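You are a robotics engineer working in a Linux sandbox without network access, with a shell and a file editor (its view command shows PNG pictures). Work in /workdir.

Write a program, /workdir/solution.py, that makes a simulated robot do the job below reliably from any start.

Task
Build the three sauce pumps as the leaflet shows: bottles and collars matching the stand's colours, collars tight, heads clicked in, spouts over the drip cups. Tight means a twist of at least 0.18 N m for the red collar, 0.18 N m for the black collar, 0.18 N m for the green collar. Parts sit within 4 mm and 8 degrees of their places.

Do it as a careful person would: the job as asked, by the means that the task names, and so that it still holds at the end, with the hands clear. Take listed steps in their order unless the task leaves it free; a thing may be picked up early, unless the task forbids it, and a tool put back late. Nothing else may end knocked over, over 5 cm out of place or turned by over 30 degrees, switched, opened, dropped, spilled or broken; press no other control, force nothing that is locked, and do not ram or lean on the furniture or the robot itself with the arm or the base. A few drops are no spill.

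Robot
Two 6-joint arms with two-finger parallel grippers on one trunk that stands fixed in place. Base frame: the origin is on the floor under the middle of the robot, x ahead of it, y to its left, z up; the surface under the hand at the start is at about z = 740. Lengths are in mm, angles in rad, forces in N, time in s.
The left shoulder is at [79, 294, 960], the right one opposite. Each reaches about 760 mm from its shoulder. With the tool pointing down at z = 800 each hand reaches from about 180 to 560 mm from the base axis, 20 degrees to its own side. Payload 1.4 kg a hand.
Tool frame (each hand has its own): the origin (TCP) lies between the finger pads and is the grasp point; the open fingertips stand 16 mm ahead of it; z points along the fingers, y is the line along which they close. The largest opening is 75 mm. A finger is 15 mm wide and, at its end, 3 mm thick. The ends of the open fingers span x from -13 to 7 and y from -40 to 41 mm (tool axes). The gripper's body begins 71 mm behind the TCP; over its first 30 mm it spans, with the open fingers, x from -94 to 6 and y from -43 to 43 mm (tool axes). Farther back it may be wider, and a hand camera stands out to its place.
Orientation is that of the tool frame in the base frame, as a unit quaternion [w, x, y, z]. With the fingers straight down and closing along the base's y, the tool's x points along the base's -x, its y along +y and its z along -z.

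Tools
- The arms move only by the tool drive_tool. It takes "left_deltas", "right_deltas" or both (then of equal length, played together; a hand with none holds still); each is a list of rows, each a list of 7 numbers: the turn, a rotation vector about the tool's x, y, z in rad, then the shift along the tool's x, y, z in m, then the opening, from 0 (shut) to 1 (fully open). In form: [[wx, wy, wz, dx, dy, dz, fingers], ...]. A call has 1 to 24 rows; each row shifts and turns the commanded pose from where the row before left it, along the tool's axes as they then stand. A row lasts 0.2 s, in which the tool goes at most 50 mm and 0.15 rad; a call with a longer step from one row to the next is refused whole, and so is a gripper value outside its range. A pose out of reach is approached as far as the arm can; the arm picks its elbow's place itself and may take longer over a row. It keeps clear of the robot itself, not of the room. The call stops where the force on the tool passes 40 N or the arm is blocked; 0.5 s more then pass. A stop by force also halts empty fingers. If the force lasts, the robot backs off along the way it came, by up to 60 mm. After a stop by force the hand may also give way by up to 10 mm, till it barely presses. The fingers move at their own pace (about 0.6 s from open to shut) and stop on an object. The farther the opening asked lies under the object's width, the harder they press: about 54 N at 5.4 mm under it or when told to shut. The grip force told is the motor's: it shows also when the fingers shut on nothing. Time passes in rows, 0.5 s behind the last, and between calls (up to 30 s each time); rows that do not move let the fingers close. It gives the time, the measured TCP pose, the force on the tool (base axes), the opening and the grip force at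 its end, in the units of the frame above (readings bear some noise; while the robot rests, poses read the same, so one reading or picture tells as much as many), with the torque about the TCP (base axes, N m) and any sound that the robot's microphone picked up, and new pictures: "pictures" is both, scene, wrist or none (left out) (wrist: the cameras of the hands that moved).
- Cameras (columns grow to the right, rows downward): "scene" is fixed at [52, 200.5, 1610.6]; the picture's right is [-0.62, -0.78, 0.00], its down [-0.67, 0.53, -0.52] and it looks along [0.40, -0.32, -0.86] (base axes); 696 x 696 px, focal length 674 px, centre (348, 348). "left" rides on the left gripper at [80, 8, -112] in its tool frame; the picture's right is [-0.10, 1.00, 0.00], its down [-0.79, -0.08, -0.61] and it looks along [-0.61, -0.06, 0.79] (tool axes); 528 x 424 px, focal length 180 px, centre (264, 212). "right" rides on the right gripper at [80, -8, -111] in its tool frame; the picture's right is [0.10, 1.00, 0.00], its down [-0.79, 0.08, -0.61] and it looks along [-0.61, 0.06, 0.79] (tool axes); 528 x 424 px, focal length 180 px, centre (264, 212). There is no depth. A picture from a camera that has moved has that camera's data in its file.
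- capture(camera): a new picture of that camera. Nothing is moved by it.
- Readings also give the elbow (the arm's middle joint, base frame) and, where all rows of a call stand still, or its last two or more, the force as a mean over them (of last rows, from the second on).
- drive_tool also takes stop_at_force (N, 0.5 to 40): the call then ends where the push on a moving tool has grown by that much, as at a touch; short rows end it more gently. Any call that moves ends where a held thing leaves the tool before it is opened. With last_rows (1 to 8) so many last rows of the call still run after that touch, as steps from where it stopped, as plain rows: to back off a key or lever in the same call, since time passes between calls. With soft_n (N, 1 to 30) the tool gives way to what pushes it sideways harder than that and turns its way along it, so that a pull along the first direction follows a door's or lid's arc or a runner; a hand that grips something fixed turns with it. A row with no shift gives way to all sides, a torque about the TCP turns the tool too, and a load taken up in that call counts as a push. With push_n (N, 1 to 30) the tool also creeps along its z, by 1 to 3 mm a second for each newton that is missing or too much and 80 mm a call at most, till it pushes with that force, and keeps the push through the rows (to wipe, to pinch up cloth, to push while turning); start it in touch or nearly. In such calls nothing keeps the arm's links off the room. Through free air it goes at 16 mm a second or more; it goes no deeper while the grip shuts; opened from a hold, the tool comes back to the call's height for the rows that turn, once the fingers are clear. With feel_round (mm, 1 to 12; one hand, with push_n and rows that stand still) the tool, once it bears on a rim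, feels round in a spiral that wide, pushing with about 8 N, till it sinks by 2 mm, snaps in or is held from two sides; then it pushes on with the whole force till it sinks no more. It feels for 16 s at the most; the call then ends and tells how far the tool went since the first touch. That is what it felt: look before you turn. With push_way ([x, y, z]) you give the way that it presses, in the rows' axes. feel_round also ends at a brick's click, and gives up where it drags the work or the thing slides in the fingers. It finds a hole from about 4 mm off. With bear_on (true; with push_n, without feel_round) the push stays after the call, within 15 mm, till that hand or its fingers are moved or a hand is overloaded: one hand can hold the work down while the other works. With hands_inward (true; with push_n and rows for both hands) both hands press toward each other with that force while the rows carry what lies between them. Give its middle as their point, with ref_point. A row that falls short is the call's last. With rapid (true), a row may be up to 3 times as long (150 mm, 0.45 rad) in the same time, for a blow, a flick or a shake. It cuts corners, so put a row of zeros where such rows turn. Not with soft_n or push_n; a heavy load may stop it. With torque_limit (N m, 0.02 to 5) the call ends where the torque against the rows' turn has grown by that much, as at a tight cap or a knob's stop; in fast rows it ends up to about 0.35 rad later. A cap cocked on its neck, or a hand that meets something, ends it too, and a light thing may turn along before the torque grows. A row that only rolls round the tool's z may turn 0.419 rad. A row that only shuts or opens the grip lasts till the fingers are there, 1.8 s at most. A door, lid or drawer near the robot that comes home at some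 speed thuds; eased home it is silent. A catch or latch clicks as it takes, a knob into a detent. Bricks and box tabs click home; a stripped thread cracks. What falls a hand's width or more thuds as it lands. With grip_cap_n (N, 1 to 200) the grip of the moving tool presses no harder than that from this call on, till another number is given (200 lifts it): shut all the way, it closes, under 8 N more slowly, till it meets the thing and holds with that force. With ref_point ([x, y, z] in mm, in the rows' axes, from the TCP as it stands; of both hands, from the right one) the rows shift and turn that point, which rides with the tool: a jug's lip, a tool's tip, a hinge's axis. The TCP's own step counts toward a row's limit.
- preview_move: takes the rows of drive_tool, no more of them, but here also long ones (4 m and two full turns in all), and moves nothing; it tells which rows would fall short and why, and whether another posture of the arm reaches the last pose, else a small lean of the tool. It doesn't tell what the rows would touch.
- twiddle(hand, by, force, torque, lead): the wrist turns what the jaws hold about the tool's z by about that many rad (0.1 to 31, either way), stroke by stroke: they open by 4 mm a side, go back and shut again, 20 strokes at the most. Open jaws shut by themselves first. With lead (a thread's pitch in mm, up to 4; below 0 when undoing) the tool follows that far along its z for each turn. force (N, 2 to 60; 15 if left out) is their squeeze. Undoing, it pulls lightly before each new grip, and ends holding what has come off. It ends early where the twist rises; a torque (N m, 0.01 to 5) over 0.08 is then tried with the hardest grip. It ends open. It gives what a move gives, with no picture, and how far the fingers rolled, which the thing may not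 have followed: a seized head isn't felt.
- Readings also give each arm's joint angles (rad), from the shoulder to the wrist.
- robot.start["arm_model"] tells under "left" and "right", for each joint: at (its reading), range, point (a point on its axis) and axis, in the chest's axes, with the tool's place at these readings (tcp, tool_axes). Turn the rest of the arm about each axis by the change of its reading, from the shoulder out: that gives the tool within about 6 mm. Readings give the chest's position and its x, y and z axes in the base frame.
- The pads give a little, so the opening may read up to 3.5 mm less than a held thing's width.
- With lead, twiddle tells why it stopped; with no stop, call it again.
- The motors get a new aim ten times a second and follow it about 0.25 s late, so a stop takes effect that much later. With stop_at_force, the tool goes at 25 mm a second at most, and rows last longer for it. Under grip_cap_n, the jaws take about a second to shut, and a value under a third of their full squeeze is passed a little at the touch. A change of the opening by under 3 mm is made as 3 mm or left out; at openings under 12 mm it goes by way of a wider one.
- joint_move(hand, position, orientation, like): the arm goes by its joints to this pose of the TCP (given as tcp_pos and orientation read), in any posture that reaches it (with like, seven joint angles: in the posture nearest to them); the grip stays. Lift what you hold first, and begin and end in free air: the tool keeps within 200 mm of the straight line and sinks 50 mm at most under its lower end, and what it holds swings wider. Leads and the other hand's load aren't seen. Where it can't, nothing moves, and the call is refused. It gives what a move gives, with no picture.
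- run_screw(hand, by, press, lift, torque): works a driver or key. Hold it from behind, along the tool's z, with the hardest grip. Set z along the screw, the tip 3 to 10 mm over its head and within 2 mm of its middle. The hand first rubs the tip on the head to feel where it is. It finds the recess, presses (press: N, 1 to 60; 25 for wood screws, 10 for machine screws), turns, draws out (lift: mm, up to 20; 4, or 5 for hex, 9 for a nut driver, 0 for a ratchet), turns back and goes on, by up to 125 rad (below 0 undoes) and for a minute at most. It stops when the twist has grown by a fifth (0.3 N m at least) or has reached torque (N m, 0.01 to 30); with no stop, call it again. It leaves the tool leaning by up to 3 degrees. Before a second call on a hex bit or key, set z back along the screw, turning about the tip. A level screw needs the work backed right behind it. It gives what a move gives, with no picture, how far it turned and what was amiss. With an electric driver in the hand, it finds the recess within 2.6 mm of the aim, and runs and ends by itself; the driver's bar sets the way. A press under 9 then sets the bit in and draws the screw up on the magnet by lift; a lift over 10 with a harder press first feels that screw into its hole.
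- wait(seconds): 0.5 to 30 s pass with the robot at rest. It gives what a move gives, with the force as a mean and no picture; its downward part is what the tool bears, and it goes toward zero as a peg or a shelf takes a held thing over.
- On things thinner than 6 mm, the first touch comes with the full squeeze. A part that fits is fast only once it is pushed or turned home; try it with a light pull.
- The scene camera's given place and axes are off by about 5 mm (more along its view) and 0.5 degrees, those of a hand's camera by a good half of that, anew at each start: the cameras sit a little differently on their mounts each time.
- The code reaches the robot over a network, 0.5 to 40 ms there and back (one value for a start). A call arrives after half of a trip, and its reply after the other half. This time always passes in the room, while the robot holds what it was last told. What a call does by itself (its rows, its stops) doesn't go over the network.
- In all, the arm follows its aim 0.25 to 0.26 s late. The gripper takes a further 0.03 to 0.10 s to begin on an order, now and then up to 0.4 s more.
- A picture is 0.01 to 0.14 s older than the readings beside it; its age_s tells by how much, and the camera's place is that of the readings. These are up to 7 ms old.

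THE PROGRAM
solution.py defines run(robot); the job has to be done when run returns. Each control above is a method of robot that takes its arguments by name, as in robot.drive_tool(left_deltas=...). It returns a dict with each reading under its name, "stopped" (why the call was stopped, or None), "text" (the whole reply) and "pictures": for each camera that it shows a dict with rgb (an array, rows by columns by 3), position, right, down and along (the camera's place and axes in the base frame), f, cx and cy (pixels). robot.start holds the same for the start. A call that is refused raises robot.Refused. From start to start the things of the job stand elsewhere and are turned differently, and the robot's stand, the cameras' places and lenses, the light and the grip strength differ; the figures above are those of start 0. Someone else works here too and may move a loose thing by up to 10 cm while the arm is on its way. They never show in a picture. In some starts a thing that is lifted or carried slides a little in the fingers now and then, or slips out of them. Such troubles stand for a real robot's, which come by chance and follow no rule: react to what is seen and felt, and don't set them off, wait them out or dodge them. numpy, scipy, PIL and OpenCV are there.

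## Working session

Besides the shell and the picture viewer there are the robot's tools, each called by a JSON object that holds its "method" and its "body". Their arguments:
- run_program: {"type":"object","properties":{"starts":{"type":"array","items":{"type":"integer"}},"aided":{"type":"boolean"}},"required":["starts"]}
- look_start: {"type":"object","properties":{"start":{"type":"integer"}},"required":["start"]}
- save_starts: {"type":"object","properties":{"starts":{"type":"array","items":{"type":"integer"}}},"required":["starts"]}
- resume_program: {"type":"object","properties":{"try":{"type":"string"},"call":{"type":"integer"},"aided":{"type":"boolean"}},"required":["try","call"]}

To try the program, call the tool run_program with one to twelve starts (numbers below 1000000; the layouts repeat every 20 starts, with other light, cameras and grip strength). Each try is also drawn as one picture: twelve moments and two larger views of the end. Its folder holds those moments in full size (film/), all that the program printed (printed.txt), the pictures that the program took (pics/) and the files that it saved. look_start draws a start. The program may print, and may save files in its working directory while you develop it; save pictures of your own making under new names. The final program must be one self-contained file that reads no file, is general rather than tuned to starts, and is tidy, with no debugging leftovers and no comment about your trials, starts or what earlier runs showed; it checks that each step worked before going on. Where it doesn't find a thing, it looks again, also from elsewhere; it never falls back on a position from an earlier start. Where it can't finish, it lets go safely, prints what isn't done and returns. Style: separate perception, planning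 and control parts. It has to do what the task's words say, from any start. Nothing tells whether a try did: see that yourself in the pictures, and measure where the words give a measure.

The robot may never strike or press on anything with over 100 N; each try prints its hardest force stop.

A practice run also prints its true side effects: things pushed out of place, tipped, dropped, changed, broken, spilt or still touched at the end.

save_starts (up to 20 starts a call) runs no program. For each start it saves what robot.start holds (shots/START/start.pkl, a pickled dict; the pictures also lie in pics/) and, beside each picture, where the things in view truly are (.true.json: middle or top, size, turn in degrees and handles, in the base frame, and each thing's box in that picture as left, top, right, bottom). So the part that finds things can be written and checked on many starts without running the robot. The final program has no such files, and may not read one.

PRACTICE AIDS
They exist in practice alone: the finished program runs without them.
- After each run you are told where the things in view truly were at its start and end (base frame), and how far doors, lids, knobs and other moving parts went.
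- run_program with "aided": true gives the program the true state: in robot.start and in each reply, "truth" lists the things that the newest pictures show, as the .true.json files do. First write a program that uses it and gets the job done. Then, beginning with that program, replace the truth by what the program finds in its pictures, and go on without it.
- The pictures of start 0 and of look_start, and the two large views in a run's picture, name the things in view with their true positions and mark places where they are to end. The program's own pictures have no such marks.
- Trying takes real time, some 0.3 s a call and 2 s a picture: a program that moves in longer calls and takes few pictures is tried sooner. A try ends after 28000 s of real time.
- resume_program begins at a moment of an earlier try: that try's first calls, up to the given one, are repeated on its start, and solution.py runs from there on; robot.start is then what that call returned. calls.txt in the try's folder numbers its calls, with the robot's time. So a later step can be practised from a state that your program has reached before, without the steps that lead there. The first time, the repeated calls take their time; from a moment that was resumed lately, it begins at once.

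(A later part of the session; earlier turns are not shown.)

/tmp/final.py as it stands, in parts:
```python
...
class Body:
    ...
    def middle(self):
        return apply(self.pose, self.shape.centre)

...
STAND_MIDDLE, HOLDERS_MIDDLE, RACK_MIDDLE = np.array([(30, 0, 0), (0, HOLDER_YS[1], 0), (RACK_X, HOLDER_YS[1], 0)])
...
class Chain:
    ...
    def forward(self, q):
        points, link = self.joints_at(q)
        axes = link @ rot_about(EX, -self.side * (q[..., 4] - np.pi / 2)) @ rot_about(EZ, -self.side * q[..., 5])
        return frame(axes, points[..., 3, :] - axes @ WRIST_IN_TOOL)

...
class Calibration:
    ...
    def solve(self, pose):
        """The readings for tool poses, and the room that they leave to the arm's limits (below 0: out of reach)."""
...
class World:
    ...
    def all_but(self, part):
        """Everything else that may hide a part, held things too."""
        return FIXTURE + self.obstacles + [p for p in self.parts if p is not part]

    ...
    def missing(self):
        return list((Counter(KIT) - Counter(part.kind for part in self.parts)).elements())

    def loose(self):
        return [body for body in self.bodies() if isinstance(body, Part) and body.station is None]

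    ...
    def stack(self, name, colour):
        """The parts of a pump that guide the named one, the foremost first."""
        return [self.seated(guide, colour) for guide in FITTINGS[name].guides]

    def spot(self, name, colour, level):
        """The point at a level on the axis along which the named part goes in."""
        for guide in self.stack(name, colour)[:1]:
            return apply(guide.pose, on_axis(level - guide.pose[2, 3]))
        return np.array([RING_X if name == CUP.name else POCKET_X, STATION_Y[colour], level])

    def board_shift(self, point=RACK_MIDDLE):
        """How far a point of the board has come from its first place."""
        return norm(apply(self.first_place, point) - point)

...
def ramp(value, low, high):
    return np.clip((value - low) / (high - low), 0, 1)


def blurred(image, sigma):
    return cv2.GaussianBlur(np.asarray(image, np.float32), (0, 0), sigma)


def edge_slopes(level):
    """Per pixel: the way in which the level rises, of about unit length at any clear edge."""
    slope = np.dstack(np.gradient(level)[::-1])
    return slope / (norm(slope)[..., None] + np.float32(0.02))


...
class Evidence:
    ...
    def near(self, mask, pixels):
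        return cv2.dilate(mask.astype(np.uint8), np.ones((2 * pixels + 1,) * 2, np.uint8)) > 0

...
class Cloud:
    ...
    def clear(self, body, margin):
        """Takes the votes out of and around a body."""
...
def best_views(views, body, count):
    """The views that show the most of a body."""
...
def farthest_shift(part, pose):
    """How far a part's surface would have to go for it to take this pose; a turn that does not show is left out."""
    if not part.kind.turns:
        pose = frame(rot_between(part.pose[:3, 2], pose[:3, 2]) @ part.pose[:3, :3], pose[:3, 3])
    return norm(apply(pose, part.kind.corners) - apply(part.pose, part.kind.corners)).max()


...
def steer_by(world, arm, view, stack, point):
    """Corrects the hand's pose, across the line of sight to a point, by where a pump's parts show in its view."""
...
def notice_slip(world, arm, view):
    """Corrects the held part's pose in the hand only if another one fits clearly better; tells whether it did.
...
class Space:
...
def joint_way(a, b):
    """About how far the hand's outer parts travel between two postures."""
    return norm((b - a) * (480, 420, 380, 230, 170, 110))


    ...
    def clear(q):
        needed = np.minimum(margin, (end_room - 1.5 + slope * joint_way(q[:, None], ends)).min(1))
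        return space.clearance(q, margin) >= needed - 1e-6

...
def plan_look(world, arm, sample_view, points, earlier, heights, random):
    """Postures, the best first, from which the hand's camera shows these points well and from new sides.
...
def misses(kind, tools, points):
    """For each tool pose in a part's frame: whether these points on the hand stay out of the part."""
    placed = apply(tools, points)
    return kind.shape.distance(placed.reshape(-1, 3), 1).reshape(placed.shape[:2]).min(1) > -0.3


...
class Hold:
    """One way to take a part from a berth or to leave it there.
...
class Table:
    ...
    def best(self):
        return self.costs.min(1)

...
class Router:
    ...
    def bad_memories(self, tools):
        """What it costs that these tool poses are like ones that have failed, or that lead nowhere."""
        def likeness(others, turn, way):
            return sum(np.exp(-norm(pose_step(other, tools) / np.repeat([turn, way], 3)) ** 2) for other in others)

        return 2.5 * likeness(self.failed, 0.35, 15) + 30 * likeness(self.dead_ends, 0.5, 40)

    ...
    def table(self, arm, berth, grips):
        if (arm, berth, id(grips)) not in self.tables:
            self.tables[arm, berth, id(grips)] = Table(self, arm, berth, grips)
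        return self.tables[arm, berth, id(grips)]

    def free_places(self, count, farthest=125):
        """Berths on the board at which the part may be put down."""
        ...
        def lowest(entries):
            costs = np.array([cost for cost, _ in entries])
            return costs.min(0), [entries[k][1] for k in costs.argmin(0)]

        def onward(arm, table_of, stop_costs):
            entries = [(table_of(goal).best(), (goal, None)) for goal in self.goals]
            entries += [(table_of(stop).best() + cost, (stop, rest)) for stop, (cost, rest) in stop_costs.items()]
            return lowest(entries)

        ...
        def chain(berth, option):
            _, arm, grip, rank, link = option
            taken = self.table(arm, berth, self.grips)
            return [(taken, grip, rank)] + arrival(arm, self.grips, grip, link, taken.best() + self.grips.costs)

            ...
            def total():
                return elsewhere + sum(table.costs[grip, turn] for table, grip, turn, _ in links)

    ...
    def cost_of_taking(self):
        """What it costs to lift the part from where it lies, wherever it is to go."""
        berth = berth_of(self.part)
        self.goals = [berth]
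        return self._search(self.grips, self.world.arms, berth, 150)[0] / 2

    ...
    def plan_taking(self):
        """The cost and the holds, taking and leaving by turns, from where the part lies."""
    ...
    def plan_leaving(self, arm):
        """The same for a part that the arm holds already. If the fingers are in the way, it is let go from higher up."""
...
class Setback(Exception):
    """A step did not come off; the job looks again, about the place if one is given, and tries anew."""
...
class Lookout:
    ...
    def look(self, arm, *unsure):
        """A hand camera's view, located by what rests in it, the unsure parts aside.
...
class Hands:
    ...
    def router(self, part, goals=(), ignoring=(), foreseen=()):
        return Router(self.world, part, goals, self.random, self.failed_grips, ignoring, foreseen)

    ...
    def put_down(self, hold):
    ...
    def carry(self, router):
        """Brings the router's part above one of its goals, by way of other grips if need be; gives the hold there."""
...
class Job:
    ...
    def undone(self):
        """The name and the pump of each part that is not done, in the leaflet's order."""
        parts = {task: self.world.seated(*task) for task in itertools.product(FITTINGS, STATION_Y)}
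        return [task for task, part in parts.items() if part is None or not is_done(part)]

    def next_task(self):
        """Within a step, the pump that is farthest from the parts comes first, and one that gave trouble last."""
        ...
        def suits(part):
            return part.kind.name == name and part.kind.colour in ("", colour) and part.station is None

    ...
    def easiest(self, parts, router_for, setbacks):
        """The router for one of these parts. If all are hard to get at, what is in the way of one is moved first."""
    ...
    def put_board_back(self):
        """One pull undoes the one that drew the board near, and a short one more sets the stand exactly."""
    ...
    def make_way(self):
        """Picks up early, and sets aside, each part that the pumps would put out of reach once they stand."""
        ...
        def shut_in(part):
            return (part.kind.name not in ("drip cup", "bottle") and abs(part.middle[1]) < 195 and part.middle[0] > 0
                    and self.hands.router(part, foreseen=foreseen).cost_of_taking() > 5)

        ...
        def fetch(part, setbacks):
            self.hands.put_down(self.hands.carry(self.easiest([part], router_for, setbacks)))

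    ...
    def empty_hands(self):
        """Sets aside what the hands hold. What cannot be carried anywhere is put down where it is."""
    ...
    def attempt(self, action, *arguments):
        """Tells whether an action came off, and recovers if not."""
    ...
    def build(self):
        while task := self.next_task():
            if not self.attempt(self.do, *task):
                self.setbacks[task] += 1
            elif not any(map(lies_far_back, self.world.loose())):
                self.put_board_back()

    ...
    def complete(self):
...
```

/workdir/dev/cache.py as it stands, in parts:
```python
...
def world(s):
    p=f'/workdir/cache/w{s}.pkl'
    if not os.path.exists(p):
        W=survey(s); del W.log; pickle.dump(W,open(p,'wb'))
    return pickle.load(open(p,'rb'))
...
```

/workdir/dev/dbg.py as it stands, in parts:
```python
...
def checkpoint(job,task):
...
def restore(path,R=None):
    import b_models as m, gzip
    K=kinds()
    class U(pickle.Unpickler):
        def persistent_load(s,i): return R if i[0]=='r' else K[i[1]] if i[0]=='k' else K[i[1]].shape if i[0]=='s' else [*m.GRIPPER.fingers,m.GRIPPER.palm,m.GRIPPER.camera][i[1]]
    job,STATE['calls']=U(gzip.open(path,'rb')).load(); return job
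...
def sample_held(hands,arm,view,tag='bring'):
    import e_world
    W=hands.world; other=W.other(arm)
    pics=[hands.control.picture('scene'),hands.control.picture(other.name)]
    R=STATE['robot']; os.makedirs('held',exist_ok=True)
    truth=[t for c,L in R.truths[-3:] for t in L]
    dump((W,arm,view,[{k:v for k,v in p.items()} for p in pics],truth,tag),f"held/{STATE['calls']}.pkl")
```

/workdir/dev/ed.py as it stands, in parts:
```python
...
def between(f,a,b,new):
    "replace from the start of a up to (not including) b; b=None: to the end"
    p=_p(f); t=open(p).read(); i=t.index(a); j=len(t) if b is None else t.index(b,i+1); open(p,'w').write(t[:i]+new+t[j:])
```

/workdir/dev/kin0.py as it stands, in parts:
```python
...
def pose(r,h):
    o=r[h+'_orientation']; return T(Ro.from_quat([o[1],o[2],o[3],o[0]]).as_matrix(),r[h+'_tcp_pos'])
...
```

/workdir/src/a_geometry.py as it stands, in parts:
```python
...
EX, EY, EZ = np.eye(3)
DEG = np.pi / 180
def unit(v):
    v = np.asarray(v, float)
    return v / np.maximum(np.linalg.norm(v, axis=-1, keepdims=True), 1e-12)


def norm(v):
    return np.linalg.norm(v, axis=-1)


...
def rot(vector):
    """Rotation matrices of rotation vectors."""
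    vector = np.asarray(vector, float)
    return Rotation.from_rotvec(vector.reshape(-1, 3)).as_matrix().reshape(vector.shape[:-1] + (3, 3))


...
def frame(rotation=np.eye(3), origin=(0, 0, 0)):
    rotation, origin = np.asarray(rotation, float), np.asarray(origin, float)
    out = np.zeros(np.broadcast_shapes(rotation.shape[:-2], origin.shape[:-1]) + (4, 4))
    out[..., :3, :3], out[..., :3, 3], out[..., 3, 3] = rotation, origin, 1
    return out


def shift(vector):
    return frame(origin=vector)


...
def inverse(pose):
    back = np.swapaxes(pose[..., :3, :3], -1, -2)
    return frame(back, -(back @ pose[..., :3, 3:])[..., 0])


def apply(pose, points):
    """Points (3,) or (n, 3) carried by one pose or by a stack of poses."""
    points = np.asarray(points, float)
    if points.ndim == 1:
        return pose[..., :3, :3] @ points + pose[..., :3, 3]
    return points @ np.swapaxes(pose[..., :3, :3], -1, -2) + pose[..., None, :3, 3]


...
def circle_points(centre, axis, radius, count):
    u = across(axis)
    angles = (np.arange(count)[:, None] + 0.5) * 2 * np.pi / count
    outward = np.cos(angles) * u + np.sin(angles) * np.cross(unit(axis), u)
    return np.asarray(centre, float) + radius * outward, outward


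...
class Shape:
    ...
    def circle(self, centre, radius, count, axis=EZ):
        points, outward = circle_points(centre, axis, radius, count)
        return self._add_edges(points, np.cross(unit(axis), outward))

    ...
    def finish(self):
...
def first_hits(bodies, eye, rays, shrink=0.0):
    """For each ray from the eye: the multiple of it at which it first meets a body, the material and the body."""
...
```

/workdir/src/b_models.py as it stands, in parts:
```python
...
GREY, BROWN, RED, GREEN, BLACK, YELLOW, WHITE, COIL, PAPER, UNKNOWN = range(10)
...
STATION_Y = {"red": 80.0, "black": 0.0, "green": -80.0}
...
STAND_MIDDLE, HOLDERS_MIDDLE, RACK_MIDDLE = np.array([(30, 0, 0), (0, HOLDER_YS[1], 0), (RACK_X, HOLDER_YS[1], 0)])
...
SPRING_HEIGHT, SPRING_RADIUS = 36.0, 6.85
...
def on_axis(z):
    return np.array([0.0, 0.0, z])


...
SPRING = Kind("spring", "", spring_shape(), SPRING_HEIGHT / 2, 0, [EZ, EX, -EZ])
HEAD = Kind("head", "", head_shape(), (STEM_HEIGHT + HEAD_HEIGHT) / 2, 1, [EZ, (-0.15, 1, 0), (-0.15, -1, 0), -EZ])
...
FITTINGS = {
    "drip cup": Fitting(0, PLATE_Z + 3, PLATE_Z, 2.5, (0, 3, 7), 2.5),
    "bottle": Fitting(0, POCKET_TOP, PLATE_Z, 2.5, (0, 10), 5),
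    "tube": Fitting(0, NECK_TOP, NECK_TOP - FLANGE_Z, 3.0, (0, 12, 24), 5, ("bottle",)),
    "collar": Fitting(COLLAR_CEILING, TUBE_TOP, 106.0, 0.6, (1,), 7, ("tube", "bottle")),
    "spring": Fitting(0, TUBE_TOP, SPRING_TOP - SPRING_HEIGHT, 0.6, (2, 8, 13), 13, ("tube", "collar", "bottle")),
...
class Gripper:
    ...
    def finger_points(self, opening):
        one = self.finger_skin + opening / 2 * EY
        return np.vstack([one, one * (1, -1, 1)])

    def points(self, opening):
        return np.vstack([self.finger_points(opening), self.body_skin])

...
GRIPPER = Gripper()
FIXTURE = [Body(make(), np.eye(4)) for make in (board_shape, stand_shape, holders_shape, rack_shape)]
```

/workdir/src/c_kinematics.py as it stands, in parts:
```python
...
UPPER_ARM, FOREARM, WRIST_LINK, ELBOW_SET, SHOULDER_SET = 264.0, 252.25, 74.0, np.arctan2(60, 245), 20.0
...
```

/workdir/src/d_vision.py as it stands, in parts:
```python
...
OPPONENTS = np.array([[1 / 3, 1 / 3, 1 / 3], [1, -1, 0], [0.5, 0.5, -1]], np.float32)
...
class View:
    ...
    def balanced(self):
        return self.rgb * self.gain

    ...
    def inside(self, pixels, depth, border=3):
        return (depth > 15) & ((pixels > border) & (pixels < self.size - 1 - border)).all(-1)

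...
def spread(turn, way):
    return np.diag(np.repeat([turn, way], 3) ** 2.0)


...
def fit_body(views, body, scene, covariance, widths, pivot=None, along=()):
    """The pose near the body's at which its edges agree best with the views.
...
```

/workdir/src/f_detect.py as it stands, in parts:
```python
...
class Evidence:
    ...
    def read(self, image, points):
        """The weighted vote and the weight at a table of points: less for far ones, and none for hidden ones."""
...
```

```bash
cd /workdir && cp -r src snap/before_tidy && dev/e <<'E'
sub('a_geometry','''Lengths are in mm, angles in rad and poses are 4 x 4 matrices in the base frame unless a name says otherwise.
''','''Lengths are in mm, angles in rad and forces in N. Poses are 4 x 4 matrices, in the frame of the board that carries the
stand unless a name says otherwise.
''')
sub('b_models','''# Models. All poses from here on are in the board's frame: its origin is the middle of the board's top.''','''# Models of the things and of the hand. The origin of the board's frame is the middle of the board's top.''')
sub('b_models','''    return shape.circle(on_axis(0.4), SPRING_RADIUS, 24).circle(on_axis(SPRING_HEIGHT - 0.4), SPRING_RADIUS, 24).finish()
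''','''    for level in (0.4, SPRING_HEIGHT - 0.4):
        shape.circle(on_axis(level), SPRING_RADIUS, 24)
    return shape.finish()
''')
sub('b_models','''# Cuts through a finger from its tip back: z, its front and rear x, and its inner and outer face beyond the half opening.''','''# Cuts through a finger from its tip back: z, front and rear x, and the inner and outer face beyond the half opening.''')
sub('b_models','''        self.extremes = self.points(0)[np.unique((self.points(0) @ circle_points(np.zeros(3), EY, 1, 60)[0].T).argmax(0))]
        self.extremes = np.vstack([self.extremes, self.extremes * (1, -1, 1)])
''','''        points, directions = self.points(0), circle_points(np.zeros(3), EY, 1, 60)[0]
        outermost = points[np.unique((points @ directions.T).argmax(0))]
        self.extremes = np.vstack([outermost, outermost * (1, -1, 1)])
''')
sub('c_kinematics','''        bend = np.arccos(np.clip((out ** 2 + up ** 2 - UPPER_ARM ** 2 - FOREARM ** 2) / (2 * UPPER_ARM * FOREARM), -1, 1))
''','''        cosine = (out ** 2 + up ** 2 - UPPER_ARM ** 2 - FOREARM ** 2) / (2 * UPPER_ARM * FOREARM)
        bend = np.arccos(np.clip(cosine, -1, 1))
''')
sub('c_kinematics','''        return np.stack([0 * hand, shoulder, elbow, hand, 0.7 * np.cos(pitch[..., 2]) * np.cos(q[..., 4]), 0 * hand], -1)
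''','''        wrist = 0.7 * np.cos(pitch[..., 2]) * np.cos(q[..., 4])
        return np.stack([0 * hand, shoulder, elbow, hand, wrist, 0 * hand], -1)
''')
sub('d_vision','''For each pair of materials: the change of colour and grain to look for, and how much the opposite change counts.''','''For each pair of materials: the change of colour and grain to look for, and how much its opposite counts.''')
sub('d_vision','''        patch = np.dstack([cv2.transform(self.rgb[window].astype(np.float32), OPPONENTS * self.gain), self.grain[window]])
''','''        opponents = cv2.transform(self.rgb[window].astype(np.float32), OPPONENTS * self.gain)
        patch = np.dstack([opponents, self.grain[window]])
''')
sub('f_detect','''For each material and each pixel of a view: whether a part of it shows there (-1 to 1), and how much that says.''','''For each material and pixel of a view: whether a part of it shows there (-1 to 1), and how much that says.''')
sub('f_detect','''        share = (1 - ramp(np.hypot(self.warm, self.yellow) + 0.12 * self.light, 0.12, 0.24)) * ramp(-self.light, -0.1, 0.3)
''','''        colourless = 1 - ramp(np.hypot(self.warm, self.yellow) + 0.12 * self.light, 0.12, 0.24)
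        share = colourless * ramp(-self.light, -0.1, 0.3)
''')
sub('f_detect','''self.near((self.behind == PAPER) | (self.behind == UNKNOWN), 3)''','''self.near(np.isin(self.behind, (PAPER, UNKNOWN)), 3)''')
sub('f_detect','''The few poses at rest about a peak at which a part's outlines lie best on edges that the scene leaves unexplained.''','''The few poses at rest about a peak at which a part's outlines lie best on edges that are unexplained so far.''')
sub('f_detect','''    slopes = [edge_slopes(blurred(np.log(view.balanced().mean(-1) + 10), 0.5 + 1.2 * view.focal / norm(view.eye - peak)))
              for view in views]
''','''    blurs = [0.5 + 1.2 * view.focal / norm(view.eye - peak) for view in views]
    slopes = [edge_slopes(blurred(np.log(view.balanced().mean(-1) + 10), blur)) for view, blur in zip(views, blurs)]
''')
sub('f_track','''    covariance = block_diag(np.diag(np.square([0.001, 0.001, 0.03])), sight * np.square([deep[1], deep[0], 0.4]) @ sight.T)
    fit = fit_body(views, part, [body for body in world.all_but(part) if body not in along], covariance, FINE, centre, along)
''','''    covariance = block_diag(np.diag(np.square([0.001, 0.001, 0.03])),
                            sight * np.square([deep[1], deep[0], 0.4]) @ sight.T)
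    fit = fit_body(views, part, world.all_but(part, *along), covariance, FINE, centre, along)
''')
sub('f_track','''    fit = fit_body([view], stack[0], [body for body in world.all_but(stack[0]) if body not in stack], covariance, FINE,
                   apply(inverse(stack[0].pose), point), stack[1:])
''','''    pivot = apply(inverse(stack[0].pose), point)
    fit = fit_body([view], stack[0], world.all_but(*stack), covariance, FINE, pivot, stack[1:])
''')
sub('e_world','''    def all_but(self, part):
        """Everything else that may hide a part, held things too."""
        return FIXTURE + self.obstacles + [p for p in self.parts if p is not part]
''','''    def all_but(self, *parts):
        """Everything else that may hide these parts, held things too."""
        return FIXTURE + self.obstacles + [p for p in self.parts if p not in parts]
''')
sub('e_world','''    others = [body for body in world.all_but(None) if body not in FIXTURE]
''','''    others = world.obstacles + world.parts
''')
sub('e_world','''    view.pose, view.fit = fit.pose if view.located else guess, fit
''','''    view.pose = fit.pose if view.located else guess
    view.fit = fit  #dbg
''')
sub('f_track','''    moved = farthest_shift(part, slipped.pose)
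''','''    moved, lead = farthest_shift(part, slipped.pose), slipped.support - firm.support
''')
sub('f_track','''slipped.good and slipped.support - firm.support > max(''','''slipped.good and lead > max(''')
sub('f_track','''        shown = view.inside(pixels, depth).all() and (first_hits(scene + view.robot, view.eye, rim - view.eye)[0] > 1).all()
''','''        unhidden = first_hits(scene + view.robot, view.eye, rim - view.eye)[0] > 1
        shown = view.inside(pixels, depth).all() and unhidden.all()
''')
sub('f_track','''            fit = fit_body(best_views(views, bottle, 4), bottle, world.all_but(bottle), spread(0.02, 1.5), (3, 1.5, 1, 0.7))
''','''            fit = fit_body(best_views(views, bottle, 4), bottle, world.all_but(bottle), spread(0.02, 1.5), MEDIUM)
''')
sub('f_track','''FINE, COARSE = (2.5, 1.2, 0.7, 0.6), (6, 3, 1.5, 1, 0.7)
''','''# How far a fit looks for each edge, round by round, in pixels.
FINE, MEDIUM, COARSE = (2.5, 1.2, 0.7, 0.6), (3, 1.5, 1, 0.7), (6, 3, 1.5, 1, 0.7)
''')
sub('f_track','''turn, way, (3, 1.5, 1, 0.7))''','''turn, way, MEDIUM)''')
sub('f_track','''                world.parts = [part for part in world.parts if part.kind is not SPRING or norm(part.middle - seat.middle) > 9]
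                world.parts += [seat] if filled else []
''','''                others = [p for p in world.parts if p.kind is not SPRING or norm(p.middle - seat.middle) > 9]
                world.parts = others + [seat] if filled else others
''')
sub('f_track','''    for name, colour in itertools.product(FITTINGS, STATION_Y):
        for part in world.loose():
            if part.kind.name == name != "spring" and part.kind.colour in ("", colour) and all(world.stack(name, colour)):
                miss''','''    for name, colour in itertools.product(FITTINGS, STATION_Y):
        for part in world.loose():
            if part.kind is not SPRING and part.suits(name, colour) and all(world.stack(name, colour)):
                miss''')
sub('g_paths','''                heapq.heappush(frontier, (ranks[k], count * len(steps) + k, tolls[k], rooms[k], tool, tools[k], path + [q[k]]))
''','''                serial = count * len(steps) + k
                heapq.heappush(frontier, (ranks[k], serial, tolls[k], rooms[k], tool, tools[k], path + [q[k]]))
''')
sub('h_grasps','''            tools = tools[misses(kind, tools, np.vstack([GRIPPER.points(width + 0.5), GRIPPER.finger_points(width + 5)]))]
''','''            hand = np.vstack([GRIPPER.points(width + 0.5), GRIPPER.finger_points(width + 5)])
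            tools = tools[misses(kind, tools, hand)]
''')
sub('h_grasps','''            self.costs[grip, turn] = (here + 0.5 * above + berth.cost + 1.2 * slant + hooked + router.bad_memories(tools)
                                      + 0.8 * np.maximum(-tools[:, 2, 0], 0))
''','''            self.costs[grip, turn] = (here + 0.5 * above + berth.cost + 1.2 * slant + hooked
                                      + router.bad_memories(tools) + 0.8 * np.maximum(-tools[:, 2, 0], 0))
''')
sub('h_grasps','''Brings the room about the hand into the cost of a grip and of its rivals; rank is each one's cost elsewhere.''','''Brings the room about the hand into the cost of a grip and its rivals; rank is each one's cost elsewhere.''')
sub('h_grasps','''Holds for a tight spot, with their merits: grips of the table that are turned and shifted bit by bit to fit.''','''Holds for a tight spot, with their merits: grips of the table, turned and shifted bit by bit to fit.''')
sub('h_grasps','''        k = np.flatnonzero((arm.model.solve(tools)[1] > -0.04) & (apply(tools, GRIPPER.extremes)[..., 2].min(1) > -16))[:700]
''','''        lowest = apply(tools, GRIPPER.extremes)[..., 2].min(1)
        k = np.flatnonzero((arm.model.solve(tools)[1] > -0.04) & (lowest > -16))[:700]
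''')
sub('h_grasps','''            young = np.clip(genes + 0.89 ** age * random.normal(0, (0.12, 0.12, 0.12, 2, 0, 2), (5, len(k), 6)), low, high)
''','''            changes = 0.89 ** age * random.normal(0, (0.12, 0.12, 0.12, 2, 0, 2), (5, len(k), 6))
            young = np.clip(genes + changes, low, high)
''')
sub('h_grasps','''The same for a part that the arm holds already. If the fingers are in the way, it is let go from higher up.''','''The same for a part that the arm holds. If the fingers are in the way, it is let go from higher up.''')
sub('h_grasps','''                places += [replace(place, pose=shift(rise * EZ) @ place.pose, cost=place.cost + rise / 2)
                           for place in self.free_places(40, 20 if self.goals[0].open else 125)]
''','''                places.extend(replace(place, pose=shift(rise * EZ) @ place.pose, cost=place.cost + rise / 2)
                              for place in self.free_places(40, 20 if self.goals[0].open else 125))
''')
sub('h_grasps','''        def onward(arm, table_of, stop_costs):
            entries = [(table_of(goal).best(), (goal, None)) for goal in self.goals]
            entries += [(table_of(stop).best() + cost, (stop, rest)) for stop, (cost, rest) in stop_costs.items()]
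            return lowest(entries)
''','''        def onward(arm, held, stop_costs):
            entries = [(self.table(arm, goal, held).best(), (goal, None)) for goal in self.goals]
            entries += [(self.table(arm, stop, held).best() + cost, (stop, rest))
                        for stop, (cost, rest) in stop_costs.items()]
            return lowest(entries)
''')
sub('h_grasps','''onward(arm, lambda b: self.table(arm, b, self.grips), stop_costs)''','''onward(arm, self.grips, stop_costs)''')
sub('h_grasps','''onward(arms[0], lambda b: self.table(arms[0], b, grips), earlier)''','''onward(arms[0], grips, earlier)''')
sub('i_plans','''            costs += tilts + 2 * np.abs(np.cross(tools[:, :3, 1], unit(way))[:, 2]) + 8 / width + abs(pin[1] + 255) / 200
            tool = tools[costs.argmin()]
            options.append((costs.min(), Hold(arm, None, tool, None, width, pin, tool[:3, 1], 50 * EZ, None, width + 12)))
''','''            askew = np.abs(np.cross(tools[:, :3, 1], unit(way))[:, 2])
            costs += tilts + 2 * askew + 8 / width + abs(pin[1] - HOLDERS_MIDDLE[1]) / 200
            tool = tools[costs.argmin()]
            hold = Hold(arm, None, tool, None, width, pin, tool[:3, 1], hand_way=50 * EZ, opening=width + 12)
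            options.append((costs.min(), hold))
''')
sub('i_plans','''            options.append((total.min() + 0.5 * tilt + 6 * max(tilt - 45 * DEG, 0) + 0.03 * depth, arm, grips[first], angles[total.argmin()]))
''','''            total += 0.5 * tilt + 6 * max(tilt - 45 * DEG, 0) + 0.03 * depth
            options.append((total.min(), arm, grips[first], angles[total.argmin()]))
''')
sub('j_control','''        poses = itertools.accumulate(frame(rot(steps[:, :3]), steps[:, 3:]), np.matmul, initial=arm.chain.forward(arm.q))
''','''        motions = frame(rot(steps[:, :3]), steps[:, 3:])
        poses = itertools.accumulate(motions, np.matmul, initial=arm.chain.forward(arm.q))
''')
sub('k_looking','''            options = [(gain * (1 if joint_way(arm.q, HOME) > 60 else 0.6), arm, q) for arm in arms or self.world.arms
                       for q, gain in plan_look(self.world, arm, self.last_view[arm], points, seen, heights, self.random)]
''','''            options = []
            for arm in arms or self.world.arms:
                looks = plan_look(self.world, arm, self.last_view[arm], points, seen, heights, self.random)
                options += [(gain * (0.6 if is_parked(arm) else 1), arm, q) for q, gain in looks]
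''')
sub('g_paths','''def ways_out(arm, tool):''','''def is_parked(arm):
    return joint_way(arm.q, HOME) <= 60


def ways_out(arm, tool):''')
sub('j_control','''        if joint_way(arm.q, HOME) > 60:
''','''        if not is_parked(arm):
''')
sub('l_skills','''        mouth, depth = world.spot(part.kind.name, colour, fitting.mouth), fitting.mouth - fitting.tip - hold.berth.pose[2, 3]
''','''        mouth = world.spot(part.kind.name, colour, fitting.mouth)
        depth = fitting.mouth - fitting.tip - hold.berth.pose[2, 3]
''')
sub('l_skills','''        stack = self.world.stack(part.kind.name, part.station)
        steer_by(self.world, arm, view, stack if part.kind is HEAD else [part, *stack], apply(part.pose, on_axis(height)))
''','''        stack, point = self.world.stack(part.kind.name, part.station), apply(part.pose, on_axis(height))
        steer_by(self.world, arm, view, stack if part.kind is HEAD else [part, *stack], point)
''')
sub('l_skills','''        view = self.lookout.look(arm)
        sample_held(self, arm, view)  #dbg
        return not notice_slip(self.world, arm, view)
''','''        return not notice_slip(self.world, arm, self.lookout.look(arm))
''')
sub('l_skills','''            sample_held(self, arm, view, 'rim')  #dbg
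''','')
sub('l_skills','''            cost, holds = router.plan_leaving(arm) if arm else router.plan_taking()
            P('PLAN', 'leave' if arm else 'take', part.kind, part.middle, cost, *map(describe, holds))  #dbg
''','''            _, holds = router.plan_leaving(arm) if arm else router.plan_taking()
            P('PLAN', 'leave' if arm else 'take', part.kind, part.middle, _, *map(describe, holds))  #dbg
''')
sub('m_job','''Gets the hands clear and takes stock where the trouble was; a part that is lost meanwhile is looked for too.''','''Gets the hands clear and takes stock where the trouble was; a part lost meanwhile is looked for too.''')
sub('m_job','''            return part.kind.name == name and part.kind.colour in ("", colour) and part.station is None
''','''            return part.suits(name, colour) and part.station is None
''')
E
grep -n "HOLDERS_MIDDLE" src/b_models.py; grep -n "class Part" -A28 src/b_models.py; grep -n "def circle" -A8 src/a_geometry.py; grep -n "all_but(None)" src/*.py | grep -v "#dbg"; grep -n "class Body" -B2 -A12 src/a_geometry.py; grep -n "def fit_pose" -A32 src/d_vision.py
```

```text
15:STAND_MIDDLE, HOLDERS_MIDDLE, RACK_MIDDLE = np.array([(30, 0, 0), (0, HOLDER_YS[1], 0), (RACK_X, HOLDER_YS[1], 0)])
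216:class Part(Body):
217-    """station names the pump that the part has been put into, and fast tells that it is screwed or clicked home.
218-
219-    faint tells that the views in which it was found left a doubt, which closer ones have yet to settle.
220-    """
221-
222-    def __init__(self, kind, pose):
223-        super().__init__(kind.shape, pose)
224-        self.kind, self.skin = kind, kind.skin
225-        self.station, self.fast, self.faint = None, False, False
226-
227-
228-@dataclass(frozen=True)
229-class Fitting:
230-    """How a part goes into a pump.
231-
232-    Its tip, a height in its own frame, passes the level of the mouth with so much play, and it comes to rest at the
233-    level of the seat. It may be let go above that by any of the drops. Within the snug distance of its seat it can lie
234-    in no other way. guides names the parts that lie under it.
235-    """
236-    tip: float
237-    mouth: float
238-    seat: float
239-    play: float
240-    drops: tuple
241-    snug: float
242-    guides: tuple = ()
243-
244-
126:def circle_points(centre, axis, radius, count):
127-    u = across(axis)
128-    angles = (np.arange(count)[:, None] + 0.5) * 2 * np.pi / count
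129-    outward = np.cos(angles) * u + np.sin(angles) * np.cross(unit(axis), u)
130-    return np.asarray(centre, float) + radius * outward, outward
131-
132-
133-class Solid:
134-    """A convex piece of one material, the hull of its corners."""
--
190:    def circle(self, centre, radius, count, axis=EZ):
191-        points, outward = circle_points(centre, axis, radius, count)
192-        return self._add_edges(points, np.cross(unit(axis), outward))
193-
194-    def hull(self, *corners):
195-        self.solids.append(Solid(np.vstack(corners), self.material))
196-        return self
197-
198-    def box(self, low, high):
268-
269-@dataclass(eq=False)
270:class Body:
271-    shape: Shape
272-    pose: np.ndarray
273-
274-    @property
275-    def middle(self):
276-        return apply(self.pose, self.shape.centre)
277-
278-    def distance(self, points, reach):
279-        return self.shape.distance(apply(inverse(self.pose), points), reach)
280-
281-
282-def first_hits(bodies, eye, rays, shrink=0.0):
224:def fit_pose(pose, pivot_in_pose, covariance, measure, widths):
225-    """Moves a pose from its guess till edges agree. measure(pose, pivot) gives pairs of Edges and their Jacobian."""
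226-    guess, prior = pose, np.linalg.inv(covariance)
227-    fit = Fit(pose, np.zeros((6, 6)))
228-    for width in widths:
229-        pivot = apply(pose, pivot_in_pose)
230-        pairs = [(edges, jacobian) for edges, jacobian in measure(pose, pivot) if len(edges)]
231-        if not pairs:
232-            break
233-        offsets, strengths = map(np.concatenate, zip(*[edges.search(np.ceil(2.5 * width)) for edges, _ in pairs]))
234-        jacobian, telling = np.vstack([j for _, j in pairs]), np.concatenate([edges.telling for edges, _ in pairs])
235-        drift, step = pose_step(guess @ shift(pivot_in_pose), pose @ shift(pivot_in_pose)), np.zeros(6)
236-        for _ in range(6):
237-            miss, agreement = match(offsets, strengths, jacobian @ step, width)
238-            weights = agreement * (telling | (width < 2.5)) / width ** 2
239-            information = jacobian.T @ (jacobian * weights[:, None])
240-            step = step + np.linalg.solve(information + prior, jacobian.T @ (weights * miss) - prior @ (drift + step))
241-        pose = step_pose(pose, step, pivot)
242-        fit = Fit(pose, information, int(telling.sum()), agreement[telling].sum() / max(telling.sum(), 1))
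243-    return fit
244-
245-
246-def spread(turn, way):
247-    return np.diag(np.repeat([turn, way], 3) ** 2.0)
248-
249-
250-def fit_camera(view, landmarks, scene, covariance, widths, pivot=np.zeros(3)):
251-    """Corrects a view's pose by the edges of things whose places are known."""
252-    def measure(pose, about):
253-        view.pose = pose
254-        edges = Edges(view, landmarks, scene)
255-        return [(edges, -edges.jacobian(about))]
256-
```

```bash
cd /workdir && grep -n "^HOLDER_YS\|HOLDER_YS =" src/b_models.py; dev/e <<'E'
sub('b_models','''        self.station, self.fast, self.faint = None, False, False
''','''        self.station, self.fast, self.faint = None, False, False

    def suits(self, name, colour):
        """Whether it can serve as the named part of the pump of a colour."""
        return self.kind.name == name and self.kind.colour in ("", colour)
''')
sub('m_job','''        if not parts:
            self.world.doubted.clear()
            raise Setback(f"no {name} is to be seen")
''','''        if not parts:
            self.world.doubted.clear()
            raise Setback(f"no {name} is to be seen")
        if not all(self.world.stack(name, colour)):
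            raise Setback(f"the {colour} pump has come apart")
''')
sub('m_job','''            self.empty_hands()
            (self.hands.click_in if part.kind is HEAD else self.hands.tighten)(part)
''','''            self.empty_hands()
            fasten = self.hands.click_in if part.kind is HEAD else self.hands.tighten
            if part in self.world.parts:
                fasten(part)
''')
sub('m_job','''        def fetch(part, setbacks):
            self.hands.put_down(self.hands.carry(self.easiest([part], router_for, setbacks)))

        for setbacks in range(3):
            parts = sorted(self.world.loose(), key=lambda part: part.middle[0])
            if all([self.attempt(self.empty_hands) and self.attempt(fetch, part, setbacks)
                    for part in parts if part in self.world.parts and shut_in(part)]):
                break
''','''        def fetch(part, setbacks):
            self.empty_hands()
            if part in self.world.parts:
                self.hands.put_down(self.hands.carry(self.easiest([part], router_for, setbacks)))

        for setbacks in range(3):
            parts = sorted(self.world.loose(), key=lambda part: part.middle[0])
            fetched = [self.attempt(fetch, part, setbacks) for part in parts if shut_in(part)]
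            if all(fetched):
                break
''')
sub('m_job','''        def shut_in(part):
            return (part.kind.name not in ("drip cup", "bottle") and abs(part.middle[1]) < 195 and part.middle[0] > 0
                    and self.hands.router(part, foreseen=foreseen).cost_of_taking() > 5)
''','''        def shut_in(part):
            by_the_stand = part in self.world.parts and abs(part.middle[1]) < 195 and part.middle[0] > 0
            return (by_the_stand and part.kind.name not in ("drip cup", "bottle")
                    and self.hands.router(part, foreseen=foreseen).cost_of_taking() > 5)
''')
between('m_job','''    def finish(self):''',None,'''    def complete(self):
        for _ in range(3):
            self.build()
            self.put_board_back()
            self.attempt(self.audit)
            if self.next_task() is None:
                break

    def persist(self, action, *arguments):
        """Tells whether an action came off within three attempts."""
        return any(self.attempt(action, *arguments) for _ in range(3))

    def finish(self):
        """Leaves nothing in the hands and the hands clear, and tells what is not done."""
        self.persist(self.empty_hands)
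        for arm in self.world.arms:
            self.persist(self.control.park, arm)
        for name, colour in self.undone():
            print(f"Not done: the {name} of the {colour} pump.")
        if self.world.board_shift(STAND_MIDDLE) > 4:
            print("Not done: the stand is not back in its place.")
        if not self.undone():
            print("All three pumps are built.")

    def run(self):
        if self.persist(self.lookout.survey):
            checkpoint(self, None)  #dbg
            self.make_way()
            self.complete()
        self.finish()


def run(robot):
    Job(robot).run()
''')
E
sed -i 's/else .complete().}"/else '"'"'complete()'"'"'}; dbg.JOB.finish()"/' dev/mk.py; grep -n "def restore" -A16 dev/dbg.py; grep -n "body=" dev/mk.py; python dev/mk.py final /tmp/final.py && python dev/unused.py /tmp/final.py;  awk 'length>120{print FNR": "length": "$0}' /tmp/final.py
```

```text
13:HOLDER_YS = (-200.0, -255.0, -310.0)
61:def restore(path,R=None):
62-    import b_models as m, gzip
63-    K=kinds()
64-    class U(pickle.Unpickler):
65-        def persistent_load(s,i): return R if i[0]=='r' else K[i[1]] if i[0]=='k' else K[i[1]].shape if i[0]=='s' else [*m.GRIPPER.fingers,m.GRIPPER.palm,m.GRIPPER.camera][i[1]]
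66-    job,STATE['calls']=U(gzip.open(path,'rb')).load(); return job
67-def dump(obj,path):
68-    import b_models as m, gzip
69-    K=kinds()
70-    class Pk(pickle.Pickler):
71-        def persistent_id(s,o):
72-            if isinstance(o,m.Kind): return ('k',str(o))
73-            if isinstance(o,m.Shape):
74-                for n,k in K.items():
75-                    if k.shape is o: return ('s',n)
76-                for n,k in enumerate([*m.GRIPPER.fingers,m.GRIPPER.palm,m.GRIPPER.camera]):
77-                    if k is o: return ('g',n)
16:    body="m_job.run(R)" if mode=='dev' else f"dbg.restore('/workdir/runs/{sys.argv[2]}/cp/{sys.argv[3]}.pkl',R).{sys.argv[4] if len(sys.argv)>4 else 'complete()'}; dbg.JOB.finish()"
twice []
```

```bash
cd /workdir && python - <<'E'
p='dev/mk.py'; t=open(p).read()
t=t.replace('''f"dbg.restore('/workdir/runs/{sys.argv[2]}/cp/{sys.argv[3]}.pkl',R).{sys.argv[4] if len(sys.argv)>4 else 'complete()'}; dbg.JOB.finish()"''','''f"J=dbg.restore('/workdir/runs/{sys.argv[2]}/cp/{sys.argv[3]}.pkl',R); J.{sys.argv[4] if len(sys.argv)>4 else 'complete()'}; J.finish()"''')
open(p,'w').write(t)
E
cat src/f_detect.py | sed -n 150,420p
```

```text
        """The weighted vote and the weight at a table of points: less for far ones, and none for hidden ones."""
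        view = self.view
        local = cv2.transform(points, inverse(view.pose)[:3].astype(np.float32))
        depth = np.maximum(local[..., 2], 1)
        pixels = local[..., :2] * (np.float32(view.focal) / depth)[..., None] + view.centre.astype(np.float32)
        found = cv2.remap(image, pixels, None, cv2.INTER_NEAREST)
        sharpness = (depth > 15) * (depth < found[..., 2] + 3) / (1 + (depth / np.float32(1.6 * view.focal)) ** 2)
        return found[..., :2] * sharpness[..., None]


class Cloud:
    """How much some views agree, from -1 to 1, that the points of a grid lie within parts of one material."""

    def __init__(self, evidence, material, low, high, step):
        self.low, self.step = np.asarray(low, float), step
        self.points = np.stack(np.meshgrid(*[np.arange(a, b, step, dtype=np.float32) for a, b in zip(low, high)],
                                           indexing="ij"), -1)
        table = self.points.reshape(len(self.points), -1, 3)
        total = sum(seen.read(seen.votes(material), table) for seen in evidence).reshape(self.points.shape[:3] + (2,))
        self.values = total[..., 0] / (total[..., 1] + 0.35)

    def at(self, points):
        places = np.moveaxis((points - self.low) / self.step, -1, 0)
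        return ndimage.map_coordinates(self.values, places, order=1, cval=-1.0)

    def clear(self, body, margin):
        """Takes the votes out of and around a body."""
        corners = (apply(body.pose, body.shape.corners) - self.low) / self.step
        block = tuple(slice(max(int(a) - 3, 0), max(int(b) + 4, 0)) for a, b in zip(corners.min(0), corners.max(0)))
        values = self.values[block]
        distance = body.distance(self.points[block].reshape(-1, 3), margin + 1).reshape(values.shape)
        values[distance < margin] = np.minimum(values[distance < margin], 0)
        values[distance < -1.5] = -1

    def peaks(self, size, count):
        smooth = ndimage.gaussian_filter(self.values, 0.45 * size / self.step, mode="constant", cval=-1)
        found = np.nonzero((smooth == ndimage.maximum_filter(smooth, 5)) & (smooth > 0.02))
        return self.points[found][np.argsort(-smooth[found])[:count]].astype(float)

    def likeness(self, kind, poses):
        """How well a part at each pose fills the votes, stands out from them, and could lie still."""
        filled = self.at(apply(poses, kind.core)).mean(-1) - np.maximum(self.at(apply(poses, kind.halo)), 0).mean(-1)
        resting = np.exp(40 * (kind.nearest_rest(poses)[..., 2] - 1))
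        resting = resting * np.where(poses[..., 2, 2] > 0.9, 2 if kind.stands else 1, 1)
        return filled + 0.08 * resting - 0.02 * np.clip(np.abs(kind.hover(poses)) - 1, 0, 8)

    def matches(self, kind, peak, random):
        """The few poses about a peak at which a part of this kind is most likely, with their likeness."""
        turns = Rotation.random(400 if kind.turns == 0 else 1500, random).as_matrix()
        poses = frame(turns, peak - turns @ kind.anchor)
        poses = np.concatenate([poses, shift(-kind.hover(poses)[:, None] * EZ) @ poses])
        poses, found = poses[np.argsort(-self.likeness(kind, poses))[:200]], []
        while len(poses) and len(found) < 4:
            pose = poses[0]
            unlike = poses[:, :3, 2] @ pose[:3, 2] < 0.7
            poses = poses[unlike | (poses[:, :3, 0] @ pose[:3, 0] < 0.7) & (kind.turns == 1)]
            for scale in 0.75 ** np.arange(9):
                steps = np.vstack([np.zeros(6), random.normal(size=(50, 6))]) * scale * np.repeat([0.22, 5], 3)
                trials = pose @ shift(kind.anchor) @ frame(rot(steps[:, :3]), steps[:, 3:]) @ shift(-kind.anchor)
                likeness = self.likeness(kind, trials)
                pose = trials[likeness.argmax()]
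            found.append((likeness.max(), kind, pose))
        return found


def find_heaps(world, views, low, high):
    """Bodies about what is coloured and too big to be a part, such as a cloth."""
    scene, heaps = world.bodies(), []
    evidence = [Evidence(view, scene) for view in views]
    clouds = [Cloud(evidence, material, low, high, 8.0) for material in (RED, GREEN, YELLOW)]
    for cloud, part in itertools.product(clouds, world.parts):
        cloud.clear(part, 12)
    labels, count = ndimage.label(ndimage.binary_opening(np.max([cloud.values for cloud in clouds], 0) > 0.3))
    for points in (clouds[0].points[labels == k + 1] for k in range(count)):
        if len(points) > 800:
            shape, cells = Shape(UNKNOWN), np.floor(points[:, :2] / 64)
            for cell in np.unique(cells, axis=0):
                inside = points[(cells == cell).all(1)]
                inside = np.vstack([inside, inside * (1, 1, 0) + TABLE_Z * EZ])
                outer = inside[np.unique((inside @ unit(STAR).T).argmax(0))]
                shape.hull(*[outer + 5 * way for way in np.vstack([np.eye(3), -np.eye(3)])])
            heaps.append(Body(shape.finish(), np.eye(4)))
    return heaps


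def best_views(views, body, count):
    """The views that show the most of a body."""
    def worth(view):
        pixels, depth = view.project(body.middle)
        shown = view.inside(pixels, depth, -30) and len(Edges(view, [body], FIXTURE + [body]))
        return shown * view.focal / (abs(depth) + 100)

    worths = np.array([worth(view) for view in views])
    return [views[k] for k in np.argsort(-worths)[:count] if worths[k] > 0]


def laid_to_rest(kind, pose):
    """The nearest pose at which the part lies still on the ground, or stands plumb in a holder."""
    pose = turned(pose, rot_between(kind.nearest_rest(pose), EZ), apply(pose, kind.anchor))
    hover = kind.hover(pose)
    if kind is TUBE and pose[2, 2] > 0.9 and norm(IN_RACK - pose[:3, 3]).min() < 9:
        return shift((IN_RACK[0, 2] - pose[2, 3]) * EZ) @ pose
    return shift(-hover * EZ) @ pose if hover < 4 else pose


def standing_on(up):
    """A turn after which this direction points up."""
    return rot_between(up, EZ) if up[2] > -0.9 else rot(np.pi * EX)


def flipped(kind, pose):
    return turned(pose, rot(np.pi * pose[:3, 0]), apply(pose, kind.shape.centre if kind is TUBE else kind.anchor))


def spun(pose, count):
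    """The pose turned about its own axis, in so many steps all round."""
    return pose @ upright(np.zeros(3), np.arange(1, count) * 2 * np.pi / count)


def plausibility(kind, fit):
    """The support of a fit, less much if the part is sunk in the ground, or is made to stand and is upside down."""
    return fit.support - 0.25 * (kind.stands and fit.pose[2, 2] < -0.5) - 0.4 * ramp(-kind.hover(fit.pose), 3, 10)


def may_lean(kind, pose, scene):
    """Whether a part at this pose is near a step in the ground, or near something that could prop it up."""
    skin, props = apply(pose, kind.skin), [body for body in scene if body is not FIXTURE[0]]
    return np.ptp(ground(skin)) > 0 or min(body.distance(skin, 6).min() for body in props) < 5


def fit_part(views, part, scene, turn, way, widths):
    """The best fit near the part's pose; one at rest is preferred to a free one that is hardly better.

    A spring that stands rights itself, and its ragged end would pass for a lean.
    """
    free = fit_body(views, part, scene, spread(turn, way), widths)
    resting = laid_to_rest(part.kind, free.pose)
    if gap_between(resting, free.pose)[1] > max(2.5 * turn, 12 * DEG):
        return free
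    level = fit_body(views, Body(part.shape, resting), scene, np.diag(np.r_[0.004, 0.004, turn, way, way, 0.4] ** 2),
                     widths[-3:])
    level.support += 0.03
    on_end = part.kind is SPRING and abs(resting[2, 2]) > 0.9
    lead = 0.35 if on_end else 0 if may_lean(part.kind, level.pose, scene) else 0.09
    return free if free.support > level.support + lead else level


def outline_matches(views, scene, kind, peak):
    """The few poses at rest about a peak at which a part's outlines lie best on edges that are unexplained so far."""
    blurs = [0.5 + 1.2 * view.focal / norm(view.eye - peak) for view in views]
    slopes = [edge_slopes(blurred(np.log(view.balanced().mean(-1) + 10), blur)) for view, blur in zip(views, blurs)]
    found = []
    offsets = np.mgrid[-21:22:3.0, -21:22:3.0, :1].reshape(3, -1).T
    for up in kind.rests:
        spins = 1 if kind.turns == 0 and abs(up[2]) == 1 else 24
        for turn in rot_about(EZ, np.arange(spins) * 2 * np.pi / spins) @ standing_on(up):
            poses = frame(turn, peak + offsets - turn @ kind.anchor)
            poses = shift(-kind.hover(poses)[:, None] * EZ) @ poses
            body, total, count = Body(kind.shape, poses[len(poses) // 2]), 0, 40
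            for view, slope in zip(views, slopes):
                edges = Edges(view, [body], scene + [body])
                if len(edges):
                    steep = sample(slope, view.project(edges.points + (poses - body.pose)[:, None, :3, 3])[0])
                    total, count = total + edge_score(steep, edges.normals).sum(1), count + len(edges)
            found.append((np.max(total) / count, poses[np.argmax(total)]))
    return [(kind, pose) for _, pose in sorted(found, key=lambda entry: -entry[0])[:3]]


def best_match(views, scene, cloud, options, peak):
    """The merit, the fit and the kind of the part that best explains a peak; options are its likely kinds and poses."""
    def judged(kind, pose):
        fit = fit_part(near, Part(kind, pose), scene, 0.2, 4, (3, 1.5, 1, 0.7))
        return 2 * plausibility(kind, fit) + cloud.likeness(kind, fit.pose), fit, kind

    near, rivals = best_views(views, Part(*options[0]), 7), options + [(options[0][0], flipped(*options[0]))]
    rivals += [(kind, turn) for kind, pose in rivals if kind is HEAD for turn in spun(pose, 2)]
    results = [judged(*rival) for rival in rivals]
    if max(merit for merit, _, _ in results) < SURE_MERIT:
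        kinds = dict.fromkeys(kind for kind, _ in options if kind is not SPRING)
        results += [judged(*rival) for kind in kinds for rival in outline_matches(near, scene, kind, peak)]
    return max(results, key=lambda result: result[0])


def is_credible(world, cloud, part, fit, merit):
    """Whether a part that has been fitted is taken to be there; more is asked where one was sought in vain before."""
    kind, skin = part.kind, apply(part.pose, part.kind.skin)
    doubts = sum(norm(part.middle - place) < 15 for place in world.doubted)
    known = any((other.distance(apply(part.pose, kind.core), 1) < 0).mean() > 0.35
                for other in world.parts if other.kind.material == kind.material)
    afloat = kind.hover(part.pose) > 30 and min(body.distance(skin, 9).min() for body in world.bodies()) > 6
    plain = kind is SPRING and cloud.likeness(kind, part.pose) < 0.3
    return merit > 1 + 0.15 * doubts and fit.support > 0.3 and fit.count > 75 and not (known or afloat or plain)


def find_parts(world, views, wanted, low, high):
    """Adds to the world those of the wanted kinds, all of one material, that the views show; the surest first."""
    def consider(merit, fit, kind):
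        part = Part(kind, fit.pose)
        part.faint = merit < SURE_MERIT
        part.debug = (merit, fit.support, fit.count, [])  #dbg
        if kind in wanted and is_credible(world, cloud, part, fit, weighed(merit, fit)):
            world.parts.append(part)
            wanted.remove(kind)
            cloud.clear(part, 6)
            P('  found', part.kind, part.middle, 'up', part.pose[2, 2], np.array(part.debug[:2]) * 10, fit.count, tell_truth(part))  #dbg
        else:  #dbg
            world.rejected.append(part)  #dbg

    def weighed(merit, fit):
        return merit + min(fit.merit / 300, 0.3)

    wanted, faint, random = list(wanted), [], np.random.default_rng(0)
    cloud = Cloud([Evidence(view, world.bodies()) for view in views], wanted[0].material, low, high, 4.0)
    for body in world.bodies():
        cloud.clear(body, 0)
    groups = [([option for kind in dict.fromkeys(wanted) for option in cloud.matches(kind, peak, random)], peak)
              for peak in cloud.peaks(wanted[0].thickness, 7 + 2 * len(wanted))]
    while wanted and groups:
        groups = [(sorted(((cloud.likeness(kind, pose), kind, pose) for _, kind, pose in options if kind in wanted),
                          key=lambda option: -option[0]), peak) for options, peak in groups]
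        groups = sorted((group for group in groups if group[0]), key=lambda group: group[0][0][0])
        if not groups or groups[-1][0][0][0] < -0.15:
            break
        options, peak = groups.pop()
        options = [option[1:] for option in options[:4] if option[0] > options[0][0] - 0.25]
        result = best_match(views, world.bodies(), cloud, options, peak)
        if result[0] < SURE_MERIT:
            faint.append(result)
        else:
            consider(*result)
    for result in sorted(faint, key=lambda result: -weighed(*result[:2])):
        consider(*result)


def standing_places(world, views, low, high):
    """The few places between two corners at which a tube on its tip would best account for plumb edges."""
    feet = np.stack(np.meshgrid(np.arange(low[0], high[0], 2.5), np.arange(low[1], high[1], 2.5), [0.0]), -1)[:, :, 0]
    feet[..., 2], total = ground(feet), 0
    rods = TUBE.shape.edges[(TUBE.shape.edges[:, 6] > 0) & (TUBE.shape.edges[:, 7] == 0)][::2]
    for seen in (Evidence(view, world.bodies()) for view in views):
        image, aside = seen.plumb_edges(), unit(np.cross(EZ, feet - seen.view.eye))
        for rod, side in itertools.product(rods, (1, -1)):
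            total = total + seen.read(image, np.float32(feet + rod[:3] + side * rod[6] * aside))
    score = total[..., 0] / (total[..., 1] + len(rods))
    peaks = score == ndimage.maximum_filter(score, 9)
    P('  standing', *[np.r_[p[:2], 100 * s] for p, s in sorted(zip(feet[peaks], score[peaks]), key=lambda e: -e[1])[:4]])  #dbg
    return feet[peaks][np.argsort(-score[peaks])[:7]]


def find_upright_tubes(world, views, places):
    """An upright tube hardly stands out from the table behind it, so each of these places is tried by outlines."""
    for tube in (Part(TUBE, upright(place)) for place in places):
        near = best_views(views, tube, 7)
        if near and TUBE in world.missing() and all(norm(part.middle - tube.middle) > 30 for part in world.parts):
            fit = fit_part(near, tube, world.bodies(), 0.03, 1.3, (2, 1, 0.7))
            P('  upright', tube.middle, fit.count, fit.support * 100)  #dbg
            if fit.count > 120 and fit.support > 0.44:
                world.parts.append(Part(TUBE, fit.pose))
                world.parts[-1].debug = (2, fit.support, fit.count, [])  #dbg
                P('  found upright', tube.middle, fit.support)  #dbg


def find_missing(world, views, low, high, names=tuple(FITTINGS)):
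    """Adds to the world the missing parts, of these names, that the views show between two corners."""
    for name in ("bottle", "drip cup", "collar", "tube", "spring"):
        if name == TUBE.name in names and TUBE in world.missing():
            find_upright_tubes(world, views, [*IN_RACK, *standing_places(world, views, low, high)])
        missing = [kind for kind in world.missing() if kind.name in names]
        missing = [kind for kind in missing if kind.name == name or (name, kind) == ("tube", HEAD)]
        for material in dict.fromkeys(kind.material for kind in missing):
            find_parts(world, views, [kind for kind in missing if kind.material == material], low, high)
```

```bash
cd /workdir && dev/e <<'E'
sub('f_detect','''        if name == TUBE.name in names and TUBE in world.missing():
''','''        if name == TUBE.name and name in names and TUBE in world.missing():
''')
sub('f_detect','''0.2, 4, (3, 1.5, 1, 0.7))''','''0.2, 4, MEDIUM)''')
sub('f_track','''# How far a fit looks for each edge, round by round, in pixels.
FINE, MEDIUM, COARSE = (2.5, 1.2, 0.7, 0.6), (3, 1.5, 1, 0.7), (6, 3, 1.5, 1, 0.7)

''','')
sub('e_world','''doubt, (6, 3, 1.5, 1, 0.7), pivot)''','''doubt, COARSE, pivot)''')
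E
sed -n 1,12p src/d_vision.py; sed -n 1,10p src/f_track.py
```

```text
from c_kinematics import *

# ======================================================================================================================
# Perception: pictures, and fitting models to their edges
# ======================================================================================================================

OPPONENTS = np.array([[1 / 3, 1 / 3, 1 / 3], [1, -1, 0], [0.5, 0.5, -1]], np.float32)
PALETTE = np.array([(150, 150, 150), (125, 92, 70), (190, 40, 35), (70, 145, 55), (45, 43, 42), (185, 150, 40),
                    (205, 205, 198), (150, 150, 150), (205, 203, 192), (0, 0, 0)]) @ OPPONENTS.T


def contrast_tables():
from f_detect import *

# ======================================================================================================================
# Perception: keeping track of the parts that are known
# ======================================================================================================================


def farthest_shift(part, pose):
    """How far a part's surface would have to go for it to take this pose; a turn that does not show is left out."""
    if not part.kind.turns:
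```

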